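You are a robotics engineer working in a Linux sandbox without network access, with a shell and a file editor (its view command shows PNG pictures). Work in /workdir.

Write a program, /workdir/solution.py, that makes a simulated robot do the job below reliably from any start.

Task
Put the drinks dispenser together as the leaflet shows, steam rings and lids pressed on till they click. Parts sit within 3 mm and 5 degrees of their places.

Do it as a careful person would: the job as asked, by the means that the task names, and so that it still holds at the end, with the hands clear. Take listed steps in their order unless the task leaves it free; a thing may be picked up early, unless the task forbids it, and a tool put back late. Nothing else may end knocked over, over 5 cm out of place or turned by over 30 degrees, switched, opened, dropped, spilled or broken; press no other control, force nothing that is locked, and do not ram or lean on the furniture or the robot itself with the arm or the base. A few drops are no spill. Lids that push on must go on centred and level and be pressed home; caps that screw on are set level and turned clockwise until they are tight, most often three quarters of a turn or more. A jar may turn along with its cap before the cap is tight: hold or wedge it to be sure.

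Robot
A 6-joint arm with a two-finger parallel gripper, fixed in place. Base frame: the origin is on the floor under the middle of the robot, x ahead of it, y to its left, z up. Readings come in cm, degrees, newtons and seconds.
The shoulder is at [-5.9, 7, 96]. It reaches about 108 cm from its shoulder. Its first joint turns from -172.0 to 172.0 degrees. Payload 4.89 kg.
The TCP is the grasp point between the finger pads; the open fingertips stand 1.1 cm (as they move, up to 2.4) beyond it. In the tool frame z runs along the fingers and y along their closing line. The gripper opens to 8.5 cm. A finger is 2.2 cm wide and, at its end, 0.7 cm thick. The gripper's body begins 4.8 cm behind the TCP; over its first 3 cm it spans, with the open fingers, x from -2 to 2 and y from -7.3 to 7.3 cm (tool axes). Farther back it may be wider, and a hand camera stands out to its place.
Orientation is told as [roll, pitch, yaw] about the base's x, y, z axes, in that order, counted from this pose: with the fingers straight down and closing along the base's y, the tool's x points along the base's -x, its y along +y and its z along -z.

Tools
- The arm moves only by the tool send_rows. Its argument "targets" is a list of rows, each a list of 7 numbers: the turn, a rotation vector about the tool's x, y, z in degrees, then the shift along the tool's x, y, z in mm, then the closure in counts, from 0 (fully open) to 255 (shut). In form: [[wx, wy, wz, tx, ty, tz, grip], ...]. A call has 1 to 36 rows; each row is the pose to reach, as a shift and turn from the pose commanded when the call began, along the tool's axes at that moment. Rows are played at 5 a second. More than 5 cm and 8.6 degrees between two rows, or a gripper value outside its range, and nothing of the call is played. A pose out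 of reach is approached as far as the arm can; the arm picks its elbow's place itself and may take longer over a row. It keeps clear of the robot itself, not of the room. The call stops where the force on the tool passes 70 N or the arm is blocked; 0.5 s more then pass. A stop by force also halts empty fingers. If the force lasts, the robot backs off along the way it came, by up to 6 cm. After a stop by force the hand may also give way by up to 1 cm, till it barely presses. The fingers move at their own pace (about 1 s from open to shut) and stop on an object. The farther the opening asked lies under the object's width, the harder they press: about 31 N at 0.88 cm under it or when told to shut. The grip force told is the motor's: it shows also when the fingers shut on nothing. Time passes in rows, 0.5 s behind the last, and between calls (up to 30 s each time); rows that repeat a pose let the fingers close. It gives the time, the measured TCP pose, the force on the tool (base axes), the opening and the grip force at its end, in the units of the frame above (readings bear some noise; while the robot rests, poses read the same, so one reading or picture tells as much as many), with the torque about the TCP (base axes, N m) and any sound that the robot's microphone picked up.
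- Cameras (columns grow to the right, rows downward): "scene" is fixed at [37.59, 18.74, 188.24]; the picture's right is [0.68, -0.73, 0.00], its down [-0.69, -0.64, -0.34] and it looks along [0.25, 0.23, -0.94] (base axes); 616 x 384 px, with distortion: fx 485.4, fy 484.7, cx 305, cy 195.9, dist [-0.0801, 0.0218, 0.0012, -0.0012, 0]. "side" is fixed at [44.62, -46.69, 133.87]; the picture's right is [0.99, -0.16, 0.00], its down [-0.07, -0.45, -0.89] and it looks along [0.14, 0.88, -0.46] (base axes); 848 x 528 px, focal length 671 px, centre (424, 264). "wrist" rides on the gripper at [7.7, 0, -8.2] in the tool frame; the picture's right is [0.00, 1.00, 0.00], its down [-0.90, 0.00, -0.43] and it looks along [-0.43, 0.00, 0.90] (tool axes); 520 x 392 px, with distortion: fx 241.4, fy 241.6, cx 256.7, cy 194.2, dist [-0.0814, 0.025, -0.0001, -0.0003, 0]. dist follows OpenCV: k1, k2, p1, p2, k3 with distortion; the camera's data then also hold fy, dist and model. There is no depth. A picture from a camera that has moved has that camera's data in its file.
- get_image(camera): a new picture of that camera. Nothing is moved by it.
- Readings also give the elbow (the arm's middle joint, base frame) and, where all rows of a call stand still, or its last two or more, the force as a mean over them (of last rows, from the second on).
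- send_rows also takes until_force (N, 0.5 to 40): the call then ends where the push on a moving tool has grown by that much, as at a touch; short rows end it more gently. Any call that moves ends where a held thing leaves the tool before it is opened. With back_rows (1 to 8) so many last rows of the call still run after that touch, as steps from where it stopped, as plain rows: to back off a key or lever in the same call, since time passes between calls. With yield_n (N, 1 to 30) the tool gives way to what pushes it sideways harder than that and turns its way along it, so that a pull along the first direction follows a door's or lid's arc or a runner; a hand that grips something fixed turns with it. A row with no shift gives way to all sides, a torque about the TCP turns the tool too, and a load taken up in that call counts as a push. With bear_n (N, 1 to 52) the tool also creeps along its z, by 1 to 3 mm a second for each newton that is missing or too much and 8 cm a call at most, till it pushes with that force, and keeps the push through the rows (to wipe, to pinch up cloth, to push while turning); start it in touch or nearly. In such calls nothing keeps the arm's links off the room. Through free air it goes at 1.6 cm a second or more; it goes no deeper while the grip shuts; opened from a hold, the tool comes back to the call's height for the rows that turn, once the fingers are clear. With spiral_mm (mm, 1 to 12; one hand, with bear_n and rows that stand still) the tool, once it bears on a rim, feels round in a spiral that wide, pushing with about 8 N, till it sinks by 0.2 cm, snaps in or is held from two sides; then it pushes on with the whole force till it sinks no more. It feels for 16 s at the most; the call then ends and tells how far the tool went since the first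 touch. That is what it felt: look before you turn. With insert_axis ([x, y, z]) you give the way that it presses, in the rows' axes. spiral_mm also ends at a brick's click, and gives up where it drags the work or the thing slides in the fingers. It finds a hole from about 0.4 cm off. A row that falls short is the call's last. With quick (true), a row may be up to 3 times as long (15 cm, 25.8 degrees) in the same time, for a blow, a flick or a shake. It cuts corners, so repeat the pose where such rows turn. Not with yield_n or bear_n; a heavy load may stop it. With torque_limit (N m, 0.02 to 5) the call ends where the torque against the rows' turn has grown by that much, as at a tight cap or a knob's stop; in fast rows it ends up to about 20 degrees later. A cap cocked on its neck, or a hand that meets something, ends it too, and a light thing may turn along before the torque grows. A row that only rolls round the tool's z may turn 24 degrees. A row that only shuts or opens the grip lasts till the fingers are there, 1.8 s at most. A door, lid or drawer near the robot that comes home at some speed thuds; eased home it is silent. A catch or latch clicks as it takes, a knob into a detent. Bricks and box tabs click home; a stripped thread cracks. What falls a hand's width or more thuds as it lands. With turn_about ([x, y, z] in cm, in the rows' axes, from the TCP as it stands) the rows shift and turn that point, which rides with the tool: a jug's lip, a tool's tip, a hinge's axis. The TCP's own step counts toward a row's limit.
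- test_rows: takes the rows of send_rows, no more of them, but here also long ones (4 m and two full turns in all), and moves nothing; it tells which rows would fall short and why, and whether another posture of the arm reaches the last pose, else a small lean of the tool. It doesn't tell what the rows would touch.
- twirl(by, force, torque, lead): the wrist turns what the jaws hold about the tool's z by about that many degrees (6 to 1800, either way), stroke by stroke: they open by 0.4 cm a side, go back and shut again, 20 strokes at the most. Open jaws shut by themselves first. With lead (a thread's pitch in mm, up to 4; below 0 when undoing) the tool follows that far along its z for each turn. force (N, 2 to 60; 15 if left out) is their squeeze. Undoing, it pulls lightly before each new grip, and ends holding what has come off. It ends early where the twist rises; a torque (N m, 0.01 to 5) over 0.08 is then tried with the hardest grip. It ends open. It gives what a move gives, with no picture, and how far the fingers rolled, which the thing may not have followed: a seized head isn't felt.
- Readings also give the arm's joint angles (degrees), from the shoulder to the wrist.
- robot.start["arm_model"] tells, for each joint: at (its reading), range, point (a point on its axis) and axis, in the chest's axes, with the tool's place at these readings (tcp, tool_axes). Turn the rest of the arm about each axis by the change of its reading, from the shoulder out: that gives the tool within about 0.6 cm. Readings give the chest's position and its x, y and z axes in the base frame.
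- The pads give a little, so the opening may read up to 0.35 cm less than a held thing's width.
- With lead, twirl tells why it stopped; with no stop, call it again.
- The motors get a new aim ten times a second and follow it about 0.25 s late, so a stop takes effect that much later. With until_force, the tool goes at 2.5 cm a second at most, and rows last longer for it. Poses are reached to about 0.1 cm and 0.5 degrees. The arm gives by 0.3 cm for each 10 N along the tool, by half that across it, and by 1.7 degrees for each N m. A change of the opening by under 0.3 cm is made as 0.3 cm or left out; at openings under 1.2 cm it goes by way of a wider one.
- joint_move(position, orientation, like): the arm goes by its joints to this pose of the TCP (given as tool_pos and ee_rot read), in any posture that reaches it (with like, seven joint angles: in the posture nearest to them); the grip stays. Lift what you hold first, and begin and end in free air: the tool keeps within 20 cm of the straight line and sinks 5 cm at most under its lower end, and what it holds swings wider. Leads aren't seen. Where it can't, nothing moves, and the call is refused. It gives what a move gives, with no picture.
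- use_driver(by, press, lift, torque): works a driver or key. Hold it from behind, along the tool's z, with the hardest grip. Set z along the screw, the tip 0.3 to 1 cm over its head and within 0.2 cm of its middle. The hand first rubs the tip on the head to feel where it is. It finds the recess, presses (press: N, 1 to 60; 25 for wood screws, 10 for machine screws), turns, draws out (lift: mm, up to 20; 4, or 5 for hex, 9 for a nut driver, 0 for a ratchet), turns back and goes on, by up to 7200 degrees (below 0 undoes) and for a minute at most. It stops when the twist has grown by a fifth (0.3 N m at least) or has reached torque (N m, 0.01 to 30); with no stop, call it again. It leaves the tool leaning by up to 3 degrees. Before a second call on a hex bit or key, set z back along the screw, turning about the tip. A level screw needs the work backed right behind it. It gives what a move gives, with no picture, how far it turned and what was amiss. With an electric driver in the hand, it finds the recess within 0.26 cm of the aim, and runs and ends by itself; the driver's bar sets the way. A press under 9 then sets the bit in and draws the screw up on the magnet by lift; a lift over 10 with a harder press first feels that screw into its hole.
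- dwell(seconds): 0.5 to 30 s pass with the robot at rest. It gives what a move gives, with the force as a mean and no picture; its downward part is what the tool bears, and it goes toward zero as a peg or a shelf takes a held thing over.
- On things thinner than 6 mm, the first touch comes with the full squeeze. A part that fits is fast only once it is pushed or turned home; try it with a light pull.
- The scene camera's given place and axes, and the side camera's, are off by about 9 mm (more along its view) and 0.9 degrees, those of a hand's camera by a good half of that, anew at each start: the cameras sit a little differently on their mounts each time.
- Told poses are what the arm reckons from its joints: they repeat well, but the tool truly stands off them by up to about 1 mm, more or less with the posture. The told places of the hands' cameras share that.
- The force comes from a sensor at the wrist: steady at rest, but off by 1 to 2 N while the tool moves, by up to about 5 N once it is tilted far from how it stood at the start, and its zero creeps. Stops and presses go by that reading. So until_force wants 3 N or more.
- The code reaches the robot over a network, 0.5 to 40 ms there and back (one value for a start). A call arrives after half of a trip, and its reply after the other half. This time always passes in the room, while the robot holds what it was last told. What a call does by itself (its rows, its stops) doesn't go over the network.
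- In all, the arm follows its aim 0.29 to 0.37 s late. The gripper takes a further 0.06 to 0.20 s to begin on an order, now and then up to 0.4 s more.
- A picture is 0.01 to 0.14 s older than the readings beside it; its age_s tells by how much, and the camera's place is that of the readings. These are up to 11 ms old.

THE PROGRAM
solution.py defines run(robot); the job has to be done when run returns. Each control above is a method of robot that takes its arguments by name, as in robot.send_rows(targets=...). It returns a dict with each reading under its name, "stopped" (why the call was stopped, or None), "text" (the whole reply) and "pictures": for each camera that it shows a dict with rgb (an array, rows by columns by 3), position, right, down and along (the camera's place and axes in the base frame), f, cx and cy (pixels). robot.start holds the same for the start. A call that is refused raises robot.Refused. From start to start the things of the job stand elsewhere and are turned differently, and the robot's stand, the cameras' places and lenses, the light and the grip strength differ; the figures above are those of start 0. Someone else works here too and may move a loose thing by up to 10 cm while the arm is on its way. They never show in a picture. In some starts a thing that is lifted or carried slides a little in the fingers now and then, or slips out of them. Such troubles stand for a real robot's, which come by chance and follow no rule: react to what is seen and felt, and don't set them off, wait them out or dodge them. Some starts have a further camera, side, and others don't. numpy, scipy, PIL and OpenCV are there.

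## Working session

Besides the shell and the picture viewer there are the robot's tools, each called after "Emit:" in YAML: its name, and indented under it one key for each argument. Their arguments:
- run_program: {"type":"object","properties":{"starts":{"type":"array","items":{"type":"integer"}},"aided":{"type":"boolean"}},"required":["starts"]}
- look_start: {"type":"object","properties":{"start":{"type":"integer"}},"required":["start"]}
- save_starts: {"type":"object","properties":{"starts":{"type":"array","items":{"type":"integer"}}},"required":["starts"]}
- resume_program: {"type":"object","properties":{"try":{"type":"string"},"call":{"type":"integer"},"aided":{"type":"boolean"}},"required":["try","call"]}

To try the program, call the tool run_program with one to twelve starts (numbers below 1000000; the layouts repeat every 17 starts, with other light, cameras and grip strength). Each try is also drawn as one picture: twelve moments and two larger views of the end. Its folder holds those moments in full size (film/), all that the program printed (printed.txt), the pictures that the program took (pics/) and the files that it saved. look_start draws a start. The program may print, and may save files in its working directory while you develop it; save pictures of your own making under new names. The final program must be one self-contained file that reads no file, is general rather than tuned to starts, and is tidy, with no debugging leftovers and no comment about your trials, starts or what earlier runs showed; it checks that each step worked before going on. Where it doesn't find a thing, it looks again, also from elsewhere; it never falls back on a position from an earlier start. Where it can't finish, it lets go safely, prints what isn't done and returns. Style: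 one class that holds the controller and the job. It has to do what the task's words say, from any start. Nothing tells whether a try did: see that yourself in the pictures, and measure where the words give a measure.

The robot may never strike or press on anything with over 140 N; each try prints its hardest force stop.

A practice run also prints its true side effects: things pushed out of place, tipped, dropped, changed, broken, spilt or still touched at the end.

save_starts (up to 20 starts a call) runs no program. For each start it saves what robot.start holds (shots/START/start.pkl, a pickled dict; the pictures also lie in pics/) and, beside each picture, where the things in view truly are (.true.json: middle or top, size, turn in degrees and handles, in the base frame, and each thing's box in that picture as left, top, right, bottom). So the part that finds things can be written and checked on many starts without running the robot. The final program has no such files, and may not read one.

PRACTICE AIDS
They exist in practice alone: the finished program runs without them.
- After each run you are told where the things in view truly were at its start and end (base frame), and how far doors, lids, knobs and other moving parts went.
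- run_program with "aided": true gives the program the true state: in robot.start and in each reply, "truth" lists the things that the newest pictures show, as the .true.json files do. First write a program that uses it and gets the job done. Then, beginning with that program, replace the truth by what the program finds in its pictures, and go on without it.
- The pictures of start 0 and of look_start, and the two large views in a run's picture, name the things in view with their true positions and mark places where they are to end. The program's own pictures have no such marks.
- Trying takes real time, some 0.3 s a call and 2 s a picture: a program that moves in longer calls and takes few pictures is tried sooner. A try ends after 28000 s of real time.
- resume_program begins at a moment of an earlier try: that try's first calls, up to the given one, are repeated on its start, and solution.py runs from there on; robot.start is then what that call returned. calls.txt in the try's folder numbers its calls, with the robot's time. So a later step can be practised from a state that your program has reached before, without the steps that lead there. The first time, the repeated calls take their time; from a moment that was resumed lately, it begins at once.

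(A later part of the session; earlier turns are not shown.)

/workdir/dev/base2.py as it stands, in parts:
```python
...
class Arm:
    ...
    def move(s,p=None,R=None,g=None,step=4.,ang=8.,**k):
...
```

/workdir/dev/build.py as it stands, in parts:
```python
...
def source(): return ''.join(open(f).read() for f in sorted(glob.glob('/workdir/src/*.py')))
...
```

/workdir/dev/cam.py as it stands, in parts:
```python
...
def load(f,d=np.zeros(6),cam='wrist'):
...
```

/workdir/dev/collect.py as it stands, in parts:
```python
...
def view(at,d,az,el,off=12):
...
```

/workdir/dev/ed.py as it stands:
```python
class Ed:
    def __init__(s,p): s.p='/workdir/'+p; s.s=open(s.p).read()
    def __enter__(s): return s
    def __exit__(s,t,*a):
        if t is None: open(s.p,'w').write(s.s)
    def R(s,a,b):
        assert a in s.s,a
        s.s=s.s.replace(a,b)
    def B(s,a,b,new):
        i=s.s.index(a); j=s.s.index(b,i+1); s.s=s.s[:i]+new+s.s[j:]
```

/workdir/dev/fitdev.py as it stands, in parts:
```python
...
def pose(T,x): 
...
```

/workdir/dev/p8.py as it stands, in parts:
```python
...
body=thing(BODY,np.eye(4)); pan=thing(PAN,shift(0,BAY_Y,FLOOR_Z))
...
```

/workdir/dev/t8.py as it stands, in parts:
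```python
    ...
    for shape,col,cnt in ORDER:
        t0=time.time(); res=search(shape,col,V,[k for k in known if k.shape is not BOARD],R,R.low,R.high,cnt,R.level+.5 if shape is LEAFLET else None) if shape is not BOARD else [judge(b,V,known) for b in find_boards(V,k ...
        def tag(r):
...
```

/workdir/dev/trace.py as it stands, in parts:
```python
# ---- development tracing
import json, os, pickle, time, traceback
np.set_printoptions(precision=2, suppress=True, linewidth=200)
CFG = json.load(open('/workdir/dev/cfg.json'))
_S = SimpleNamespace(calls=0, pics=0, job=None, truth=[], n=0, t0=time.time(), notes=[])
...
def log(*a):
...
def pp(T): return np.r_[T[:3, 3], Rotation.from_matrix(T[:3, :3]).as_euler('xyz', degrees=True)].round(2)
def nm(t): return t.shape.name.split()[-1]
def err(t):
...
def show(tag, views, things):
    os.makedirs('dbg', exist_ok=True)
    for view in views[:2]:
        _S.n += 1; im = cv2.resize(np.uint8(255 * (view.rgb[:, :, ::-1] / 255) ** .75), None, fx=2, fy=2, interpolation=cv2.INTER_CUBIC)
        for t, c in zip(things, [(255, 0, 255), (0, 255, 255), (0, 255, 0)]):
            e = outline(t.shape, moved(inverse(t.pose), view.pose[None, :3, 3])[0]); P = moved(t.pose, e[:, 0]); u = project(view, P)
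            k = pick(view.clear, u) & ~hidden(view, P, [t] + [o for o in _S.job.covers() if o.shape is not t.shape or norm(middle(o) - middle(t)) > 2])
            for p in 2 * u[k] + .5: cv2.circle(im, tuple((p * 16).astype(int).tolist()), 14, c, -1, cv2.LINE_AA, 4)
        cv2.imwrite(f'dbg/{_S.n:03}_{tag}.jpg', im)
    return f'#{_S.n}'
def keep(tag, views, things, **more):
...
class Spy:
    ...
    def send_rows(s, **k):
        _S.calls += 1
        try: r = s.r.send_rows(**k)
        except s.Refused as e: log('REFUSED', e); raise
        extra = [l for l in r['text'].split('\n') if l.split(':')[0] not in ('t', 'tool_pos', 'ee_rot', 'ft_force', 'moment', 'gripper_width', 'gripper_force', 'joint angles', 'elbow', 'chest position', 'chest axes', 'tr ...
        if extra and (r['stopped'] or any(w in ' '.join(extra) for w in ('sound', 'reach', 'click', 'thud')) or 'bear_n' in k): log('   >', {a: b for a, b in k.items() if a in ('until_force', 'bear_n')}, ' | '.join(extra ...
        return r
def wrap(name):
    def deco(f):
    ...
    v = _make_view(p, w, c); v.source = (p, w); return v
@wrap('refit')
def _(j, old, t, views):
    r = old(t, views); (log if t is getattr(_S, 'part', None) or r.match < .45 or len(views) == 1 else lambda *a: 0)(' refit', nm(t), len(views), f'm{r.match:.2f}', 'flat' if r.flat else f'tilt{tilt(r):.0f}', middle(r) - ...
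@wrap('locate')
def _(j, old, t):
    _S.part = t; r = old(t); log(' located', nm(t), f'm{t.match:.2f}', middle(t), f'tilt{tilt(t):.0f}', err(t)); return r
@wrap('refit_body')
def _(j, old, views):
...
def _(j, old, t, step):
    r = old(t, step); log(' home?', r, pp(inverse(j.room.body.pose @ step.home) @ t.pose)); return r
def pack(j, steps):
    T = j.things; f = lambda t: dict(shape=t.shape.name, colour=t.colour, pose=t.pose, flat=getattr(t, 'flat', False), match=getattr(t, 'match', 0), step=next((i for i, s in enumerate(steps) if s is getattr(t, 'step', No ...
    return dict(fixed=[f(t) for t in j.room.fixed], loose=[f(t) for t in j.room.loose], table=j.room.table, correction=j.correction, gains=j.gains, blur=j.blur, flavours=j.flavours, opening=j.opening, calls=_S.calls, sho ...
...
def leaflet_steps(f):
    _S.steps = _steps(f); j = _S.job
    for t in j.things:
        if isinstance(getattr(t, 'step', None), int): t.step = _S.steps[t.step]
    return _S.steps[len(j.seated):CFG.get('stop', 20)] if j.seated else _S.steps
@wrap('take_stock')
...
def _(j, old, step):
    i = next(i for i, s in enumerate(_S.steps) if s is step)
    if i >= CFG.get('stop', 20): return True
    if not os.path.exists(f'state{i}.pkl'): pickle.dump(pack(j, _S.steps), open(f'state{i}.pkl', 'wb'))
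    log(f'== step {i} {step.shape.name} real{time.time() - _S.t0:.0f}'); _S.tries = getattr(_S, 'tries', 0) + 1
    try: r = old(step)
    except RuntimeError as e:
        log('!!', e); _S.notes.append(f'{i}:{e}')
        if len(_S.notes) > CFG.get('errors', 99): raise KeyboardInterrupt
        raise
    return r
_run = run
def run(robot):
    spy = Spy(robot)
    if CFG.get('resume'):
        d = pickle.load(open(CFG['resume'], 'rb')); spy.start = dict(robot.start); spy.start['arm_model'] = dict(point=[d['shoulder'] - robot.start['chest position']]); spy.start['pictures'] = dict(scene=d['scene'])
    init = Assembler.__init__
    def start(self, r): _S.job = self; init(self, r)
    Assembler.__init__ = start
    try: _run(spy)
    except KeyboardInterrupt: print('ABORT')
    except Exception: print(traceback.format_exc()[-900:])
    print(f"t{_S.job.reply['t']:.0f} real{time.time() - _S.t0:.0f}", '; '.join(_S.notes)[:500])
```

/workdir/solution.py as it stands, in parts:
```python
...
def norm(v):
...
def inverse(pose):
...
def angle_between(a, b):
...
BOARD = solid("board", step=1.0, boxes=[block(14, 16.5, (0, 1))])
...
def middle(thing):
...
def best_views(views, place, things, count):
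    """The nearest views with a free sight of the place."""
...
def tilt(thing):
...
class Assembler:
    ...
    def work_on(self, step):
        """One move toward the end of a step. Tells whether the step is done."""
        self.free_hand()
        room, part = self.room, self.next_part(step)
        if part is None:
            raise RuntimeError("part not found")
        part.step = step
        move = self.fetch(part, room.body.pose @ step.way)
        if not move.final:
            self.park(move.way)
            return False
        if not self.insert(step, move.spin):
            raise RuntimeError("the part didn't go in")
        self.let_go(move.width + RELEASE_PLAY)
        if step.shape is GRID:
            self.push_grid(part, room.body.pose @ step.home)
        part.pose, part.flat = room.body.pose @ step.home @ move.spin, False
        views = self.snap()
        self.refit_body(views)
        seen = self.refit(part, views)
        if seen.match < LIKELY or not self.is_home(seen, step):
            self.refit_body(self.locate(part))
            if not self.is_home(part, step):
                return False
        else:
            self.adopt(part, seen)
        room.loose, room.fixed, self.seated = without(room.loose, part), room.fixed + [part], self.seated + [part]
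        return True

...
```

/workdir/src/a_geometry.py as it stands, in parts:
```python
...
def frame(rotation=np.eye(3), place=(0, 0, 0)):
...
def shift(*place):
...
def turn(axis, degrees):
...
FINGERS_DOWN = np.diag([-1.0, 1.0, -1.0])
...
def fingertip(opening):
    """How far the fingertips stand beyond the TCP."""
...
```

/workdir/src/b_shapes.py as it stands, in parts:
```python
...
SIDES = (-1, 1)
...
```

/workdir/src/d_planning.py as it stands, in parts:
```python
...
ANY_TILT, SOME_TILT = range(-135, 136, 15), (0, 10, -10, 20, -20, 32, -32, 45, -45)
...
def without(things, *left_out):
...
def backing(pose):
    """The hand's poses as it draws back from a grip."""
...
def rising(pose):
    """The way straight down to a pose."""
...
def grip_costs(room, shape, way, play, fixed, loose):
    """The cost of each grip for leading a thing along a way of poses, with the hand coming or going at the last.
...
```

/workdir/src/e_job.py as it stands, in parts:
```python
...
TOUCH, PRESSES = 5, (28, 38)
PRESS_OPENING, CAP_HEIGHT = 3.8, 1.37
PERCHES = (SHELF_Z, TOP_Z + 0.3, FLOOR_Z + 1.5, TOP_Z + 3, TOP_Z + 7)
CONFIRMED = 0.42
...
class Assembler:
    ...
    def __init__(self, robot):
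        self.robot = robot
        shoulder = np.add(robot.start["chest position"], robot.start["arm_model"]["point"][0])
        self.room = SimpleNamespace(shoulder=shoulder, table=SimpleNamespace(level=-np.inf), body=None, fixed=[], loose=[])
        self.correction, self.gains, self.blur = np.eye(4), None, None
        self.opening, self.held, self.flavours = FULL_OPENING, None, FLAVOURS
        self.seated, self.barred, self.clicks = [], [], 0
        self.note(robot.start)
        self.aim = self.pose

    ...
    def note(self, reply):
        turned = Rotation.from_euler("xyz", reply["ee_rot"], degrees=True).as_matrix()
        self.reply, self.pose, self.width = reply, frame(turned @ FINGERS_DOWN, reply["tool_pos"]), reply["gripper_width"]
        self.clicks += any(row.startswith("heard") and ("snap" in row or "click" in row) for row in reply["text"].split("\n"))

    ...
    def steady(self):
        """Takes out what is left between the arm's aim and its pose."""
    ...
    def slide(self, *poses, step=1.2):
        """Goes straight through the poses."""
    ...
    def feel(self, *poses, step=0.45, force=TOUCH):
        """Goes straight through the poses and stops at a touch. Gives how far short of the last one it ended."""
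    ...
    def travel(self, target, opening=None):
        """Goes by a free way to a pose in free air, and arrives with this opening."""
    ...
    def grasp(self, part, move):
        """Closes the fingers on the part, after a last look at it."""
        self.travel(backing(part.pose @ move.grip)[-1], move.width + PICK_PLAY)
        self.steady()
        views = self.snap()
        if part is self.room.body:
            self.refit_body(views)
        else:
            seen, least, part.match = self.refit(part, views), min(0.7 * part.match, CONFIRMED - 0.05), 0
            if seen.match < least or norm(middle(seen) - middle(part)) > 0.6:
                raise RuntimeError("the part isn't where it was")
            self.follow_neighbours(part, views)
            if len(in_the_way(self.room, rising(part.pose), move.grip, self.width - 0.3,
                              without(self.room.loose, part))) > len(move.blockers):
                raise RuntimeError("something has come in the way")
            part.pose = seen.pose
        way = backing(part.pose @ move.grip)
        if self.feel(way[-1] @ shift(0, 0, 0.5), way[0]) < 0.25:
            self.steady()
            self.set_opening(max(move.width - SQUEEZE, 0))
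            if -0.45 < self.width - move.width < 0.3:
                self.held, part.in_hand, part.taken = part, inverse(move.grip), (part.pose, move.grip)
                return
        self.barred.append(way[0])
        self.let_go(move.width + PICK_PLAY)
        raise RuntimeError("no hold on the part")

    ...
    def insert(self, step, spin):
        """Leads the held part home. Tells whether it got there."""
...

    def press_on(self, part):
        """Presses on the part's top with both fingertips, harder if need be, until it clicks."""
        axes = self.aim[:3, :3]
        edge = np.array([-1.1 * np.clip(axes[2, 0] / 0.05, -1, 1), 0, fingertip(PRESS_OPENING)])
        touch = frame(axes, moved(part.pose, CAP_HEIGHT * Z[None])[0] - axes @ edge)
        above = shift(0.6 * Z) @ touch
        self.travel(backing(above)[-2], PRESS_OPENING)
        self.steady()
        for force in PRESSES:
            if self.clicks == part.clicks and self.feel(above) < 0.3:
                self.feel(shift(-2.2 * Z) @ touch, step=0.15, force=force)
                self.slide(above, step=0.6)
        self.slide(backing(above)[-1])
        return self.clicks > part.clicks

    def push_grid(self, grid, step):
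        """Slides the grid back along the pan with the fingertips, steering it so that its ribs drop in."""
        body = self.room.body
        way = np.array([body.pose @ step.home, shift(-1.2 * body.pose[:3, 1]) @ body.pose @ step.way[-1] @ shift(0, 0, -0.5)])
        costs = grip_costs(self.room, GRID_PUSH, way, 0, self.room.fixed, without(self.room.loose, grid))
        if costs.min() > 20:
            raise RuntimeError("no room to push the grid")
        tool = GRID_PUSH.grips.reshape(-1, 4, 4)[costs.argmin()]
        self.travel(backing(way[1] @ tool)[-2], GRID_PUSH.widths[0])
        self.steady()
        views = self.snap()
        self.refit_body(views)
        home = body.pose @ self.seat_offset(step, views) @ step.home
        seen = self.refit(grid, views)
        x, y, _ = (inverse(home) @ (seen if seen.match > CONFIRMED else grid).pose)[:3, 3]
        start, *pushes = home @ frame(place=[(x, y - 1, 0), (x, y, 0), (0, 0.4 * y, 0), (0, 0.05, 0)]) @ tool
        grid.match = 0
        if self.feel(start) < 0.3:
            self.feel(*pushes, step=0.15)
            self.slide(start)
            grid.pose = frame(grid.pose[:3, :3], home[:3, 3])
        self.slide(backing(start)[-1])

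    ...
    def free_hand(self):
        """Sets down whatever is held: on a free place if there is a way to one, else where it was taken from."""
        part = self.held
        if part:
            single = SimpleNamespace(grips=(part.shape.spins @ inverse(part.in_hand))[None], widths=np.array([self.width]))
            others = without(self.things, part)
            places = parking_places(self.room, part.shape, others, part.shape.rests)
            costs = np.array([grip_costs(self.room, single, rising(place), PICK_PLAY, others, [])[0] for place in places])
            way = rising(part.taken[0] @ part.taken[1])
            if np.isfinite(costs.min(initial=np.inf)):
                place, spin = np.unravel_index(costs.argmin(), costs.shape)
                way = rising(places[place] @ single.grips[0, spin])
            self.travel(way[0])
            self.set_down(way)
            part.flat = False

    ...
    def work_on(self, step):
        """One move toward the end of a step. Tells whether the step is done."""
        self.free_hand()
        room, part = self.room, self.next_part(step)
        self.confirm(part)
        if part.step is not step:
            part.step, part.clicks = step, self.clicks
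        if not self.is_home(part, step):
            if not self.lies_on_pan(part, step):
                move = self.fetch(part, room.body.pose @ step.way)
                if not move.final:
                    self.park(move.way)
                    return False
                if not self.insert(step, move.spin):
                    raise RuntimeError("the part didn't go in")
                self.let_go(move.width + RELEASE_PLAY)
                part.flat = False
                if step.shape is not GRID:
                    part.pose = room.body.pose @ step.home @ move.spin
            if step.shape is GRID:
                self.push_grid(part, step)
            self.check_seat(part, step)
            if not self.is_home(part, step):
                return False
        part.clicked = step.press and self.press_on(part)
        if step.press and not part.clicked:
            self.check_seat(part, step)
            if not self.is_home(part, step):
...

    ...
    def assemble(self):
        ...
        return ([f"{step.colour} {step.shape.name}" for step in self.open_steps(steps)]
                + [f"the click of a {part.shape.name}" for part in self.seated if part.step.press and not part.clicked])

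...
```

```bash
cd /workdir/dev; grep -n "rgb\|make_view" t6.py lib.py | cut -c1-200; python - <<'E'
from ed import Ed
with Ed('src/d_planning.py') as e:
    e.R("(0, -1, 0.05), (0, 0, 0.05)]","(0, -1, 0.05), (0, 0.1, 0.05)]")
    e.B("# The open fingertips' leading corners","# ---------------------------------------------------------------- free space",'''
def pushes(opening, places, leans):
    """Tool poses that set the lower edge of the parted fingertips on each place, as the grips of a shape."""
    poses = [[place @ turn(Y, lean) @ frame(FINGERS_DOWN) @ shift(1.1 * np.sign(lean), 0, -fingertip(opening))
              for place in places] for lean in leans]
    return SimpleNamespace(widths=np.full(len(leans), opening), grips=np.array(poses))


GRID_PUSH = pushes(7.0, [shift(0, -2.8, 1.0) @ turn(Z, yaw) for yaw in (-90, 90)], (12, 20, 30, 40))
CAP_PUSH = pushes(3.8, shift(0, 0, 1.37) @ turn(Z, np.arange(0, 360, 15)), SOME_TILT)


''')
E
python - <<'E'
import sys; sys.path.insert(0,'/workdir/dev')
import numpy as np
exec(''.join(open(f'/workdir/src/{f}').read() for f in ('a_geometry.py','b_shapes.py','c_vision.py','d_planning.py')))
np.set_printoptions(precision=2,suppress=True,linewidth=200)
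old=np.array([[shift(0, -2.8, 1.0) @ turn(X, lean) @ turn(Z, 90 * side) @ frame(FINGERS_DOWN) @ shift(1.1 * side, 0, -fingertip(7)) for side in SIDES] for lean in (12, 20, 30, 40)])
print(old[1,:,:3],GRID_PUSH.grips[1,:,:3],sep='\n')
E
```

```text
t6.py:15:    px=np.concatenate([v.rgb[::4,::4][v.clear[::4,::4]] for v in V[:12]]); hsv=cv2.cvtColor(px[None]/255,cv2.COLOR_RGB2HSV)[0]
t6.py:22:            u=project(v,P); k=pick(v.clear,u); k[k]=~hidden(v,P[k],TT+[B]); S[name].append(pick(v.rgb,u[k])*gain)
lib.py:14:    u=np.concatenate(pts+[np.zeros((0,2))]); im=view.rgb[:,:,::-1].astype(np.uint8).copy()
lib.py:25:    im=np.full(v.rgb.shape,(200,200,0),np.uint8)
lib.py:36:    V=[make_view(p,w,d.correction) for p,w in d.views]
[[[-0.    1.    0.    0.  ]
  [ 0.94  0.    0.34 -4.4 ]
  [ 0.34  0.   -0.94  2.18]]

 [[-0.   -1.    0.   -0.  ]
  [-0.94  0.    0.34 -4.4 ]
  [-0.34  0.   -0.94  2.18]]]
[[[-0.    1.   -0.   -0.  ]
  [ 0.94  0.    0.34 -2.33]
  [ 0.34  0.   -0.94  2.93]]

 [[-0.   -1.   -0.   -0.  ]
  [-0.94  0.   -0.34 -3.27]
  [ 0.34  0.   -0.94  2.93]]]
```

```bash
cd /workdir/dev; python - <<'E'
from ed import Ed
with Ed('src/d_planning.py') as e:
    e.B("\ndef pushes(opening","# ---------------------------------------------------------------- free space",'''# The parted fingertips' leading corners on the grid's front slat, and their lower edges on top of a ring or lid.
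GRID_PUSH = SimpleNamespace(widths=np.full(4, 7.0), grips=np.array(
    [[shift(0, -2.8, 1.0) @ turn(X, lean) @ turn(Z, 90 * side) @ frame(FINGERS_DOWN) @ shift(1.1 * side, 0, -fingertip(7))
      for side in SIDES] for lean in (12, 20, 30, 40)]))
CAP_PUSH = SimpleNamespace(widths=np.full(len(SOME_TILT), 3.8), grips=np.array(
    [shift(0, 0, 1.37) @ turn(Z, np.arange(0, 360, 15)) @ turn(Y, lean) @ frame(FINGERS_DOWN)
     @ shift(1.1 * np.sign(lean), 0, -fingertip(3.8)) for lean in SOME_TILT]))


''')
with Ed('src/e_job.py') as e:
    e.R("PRESS_OPENING, CAP_HEIGHT = 3.8, 1.37\n","")
    e.R("self.seated, self.barred, self.clicks = [], [], 0","self.seated, self.barred, self.clicked = [], [], False")
    e.R("self.clicks += any(","self.clicked |= any(")
    e.B("    def press_on(self, part):","    def push_grid",'''    def press_on(self, part):
        """Presses on the part's top with both fingertips, harder if need be. Tells whether it clicked."""
        if not self.clicked:
            touch = self.pushing_pose(CAP_PUSH, part, shift(0.6 * Z) @ part.pose[None].repeat(2, 0))
            touch, above = part.pose @ touch, shift(0.6 * Z) @ part.pose @ touch
            self.travel(backing(above)[-2], CAP_PUSH.widths[0])
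            self.steady()
            for force in PRESSES:
                if not self.clicked and self.feel(above) < 0.3:
                    self.feel(shift(-2.2 * Z) @ touch, step=0.15, force=force)
                    self.slide(above, step=0.6)
            self.slide(backing(above)[-1])
        return self.clicked

    def pushing_pose(self, pushes, part, way):
        """The handiest of the tool's poses, in the part's frame, for pushing it along a way."""
        costs = grip_costs(self.room, pushes, way, 0, self.room.fixed, without(self.room.loose, part))
        if costs.min() > 20:
            raise RuntimeError("no room to push the part")
        costs += angle_between((way[-1] @ pushes.grips)[..., :3, 0], self.aim[:3, 0]) / 60
        return pushes.grips.reshape(-1, 4, 4)[costs.argmin()]

''')
    e.B("        costs = grip_costs(self.room, GRID_PUSH, way","        self.travel(backing(way[1] @ tool)","        tool = self.pushing_pose(GRID_PUSH, grid, way)\n")
    e.R("(0, 0.05, 0)]) @ tool","(0, 0.15, 0)]) @ tool")
    e.R('''        if part.step is not step:
            part.step, part.clicks = step, self.clicks
''','''        part.step = step
''')
    e.R('''        part.clicked = step.press and self.press_on(part)
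        if step.press and not part.clicked:
''','''        part.fast, self.clicked = not step.press or self.press_on(part), False
        if not part.fast:
''')
    e.R("if part.step.press and not part.clicked]","if not part.fast]")
    e.R('''                self.held, part.in_hand, part.taken = part, inverse(move.grip), (part.pose, move.grip)
''','''                self.held, self.clicked = part, False
                part.in_hand, part.taken = inverse(move.grip), way[0]
''')
    e.R("rising(part.taken[0] @ part.taken[1])","rising(part.taken)")
with Ed('dev/trace.py') as e:
    e.R("cv2.resize(np.uint8(255 * (view.rgb[:, :, ::-1] / 255) ** .75)","cv2.resize(np.uint8(255 * (view.source[0]['rgb'][:, :, ::-1] / 255) ** .75)")
    e.R("('sound', 'reach', 'click', 'thud')","('heard', 'reach')")
    e.R("seated=any(t is s for s in j.seated))","seated=any(t is s for s in j.seated), fast=True)")
    e.R("    return _S.steps[len(j.seated):CFG.get('stop', 20)] if j.seated else _S.steps","    return _S.steps")
    e.R("    r = old(t, step); log(' home?', r, pp(inverse(j.room.body.pose @ step.home) @ t.pose)); return r","    r = old(t, step); o = inverse(j.room.body.pose @ step.home) @ t.pose\n    if norm(o[:3, 3]) < 3 and not np.allclose(o, getattr(_S, 'o', 0)): log(' home?', r, pp(o))\n    _S.o = o; return r")
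    e.R("    if i >= CFG.get('stop', 20): return True","    if i >= CFG.get('stop', 20): raise KeyboardInterrupt")
    e.R("real{time.time() - _S.t0:.0f}\", '; '","real{time.time() - _S.t0:.0f} cpu{time.process_time():.0f} rss{resource.getrusage(0).ru_maxrss // 1024}\", '; '")
    e.R("import json, os,","import resource, json, os,")
    e.R("_run = run\n","""@wrap('press_on')
def _(j, old, t):
    r = old(t); log(' press', r); return r
@wrap('follow_neighbours')
def _(j, old, t, views):
    a = [(o, middle(o), o.match) for o in j.room.loose]; _S.quiet = True; old(t, views); _S.quiet = False
    for o, p, m in a:
        if norm(middle(o) - p) > .5 or (o.match == 0) > (m == 0): log(' neighbour', nm(o), middle(o) - p, f'm{o.match:.2f}', err(o))
@wrap('look_over')
def _(j, old):
    _S.quiet = False; _S.all = True; n = len(j.seated); old(); _S.all = False; log('look_over', n, len(j.seated))
_run = run
""")
    e.B("@wrap('refit')","@wrap('locate')","""@wrap('refit')
def _(j, old, t, views):
    r = old(t, views)
    if not getattr(_S, 'quiet', 0):
        log(' refit', nm(t), f'v{len(views)} m{r.match:.2f} e{r.evidence:.1f}', 'flat' if r.flat else f'tilt{tilt(r):.0f}', middle(r) - middle(t), err(r), show('refit_' + nm(t), views, [r]) if (len(views) == 1 or r.match < .5) and not getattr(_S, 'all', 0) else ''); keep('refit', views, [r])
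    return r
""")
with Ed('dev/t8.py') as e:
    e.R("[setattr(b,'views',V[:2]) for b in res if shape is BOARD];","[setattr(b,'views',best_views(V,middle(b),known,2)) for b in res];")
E
cat >> lib.py <<'E'
_mv=make_view
def make_view(p,w,c):
    v=_mv(p,w,c); v.rgb=np.asarray(p['rgb'],np.float32); return v
E
head -8 lib.py | cut -c1-200; cd ..; python dev/build.py dev/trace.py; python -c "
import pickle; d=pickle.load(open('/workdir/runs/019_start14/state8.pkl','rb')); print(d['calls'], d['opening'])"; cp runs/019_start14/state8.pkl dev/resume.pkl;  echo '{"stop":20,"errors":3,"keep":0,"verbose":0,"resume":"/workdir/dev/resume.pkl"}' > dev/cfg.json; sed -n 209,212p runs/019_start14/calls.txt; python -m pyflakes solution.py 2>&1 | head
```

```text
import build,pickle,glob,json,time,sys
open('/tmp/_sol.py','w').write(build.source())
exec(compile(build.source(),'/tmp/_sol.py','exec'))
from sheet import sheet
np.set_printoptions(precision=2,suppress=True,linewidth=170)
def data(n): return pickle.load(open(glob.glob(f'/workdir/runs/01[01]_start{n}/data.pkl')[0],'rb'))
def truth(n): return json.load(open(f'/workdir/shots/{n}/pics/000_scene.true.json'))['things']
def thing(shape,pose,colour=None): return SimpleNamespace(shape=shape,pose=pose,colour=colour)
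211 5.9
209 416.8 s send_rows
210 418.6 s send_rows
211 418.6 s get_image
212 424.5 s send_rows
python3.13: No module named pyflakes
```

```bash
cd /workdir && cat dev/cfg.json && wc -l src/*.py solution.py && ls runs | tail -5
```

```text
{"stop":20,"errors":3,"keep":0,"verbose":0,"resume":"/workdir/dev/resume.pkl"}
   169 src/a_geometry.py
   178 src/b_shapes.py
   487 src/c_vision.py
   337 src/d_planning.py
   645 src/e_job.py
  1962 solution.py
  3778 total
017_start14
018_start14
019_start14
019_start16
020_start14
```

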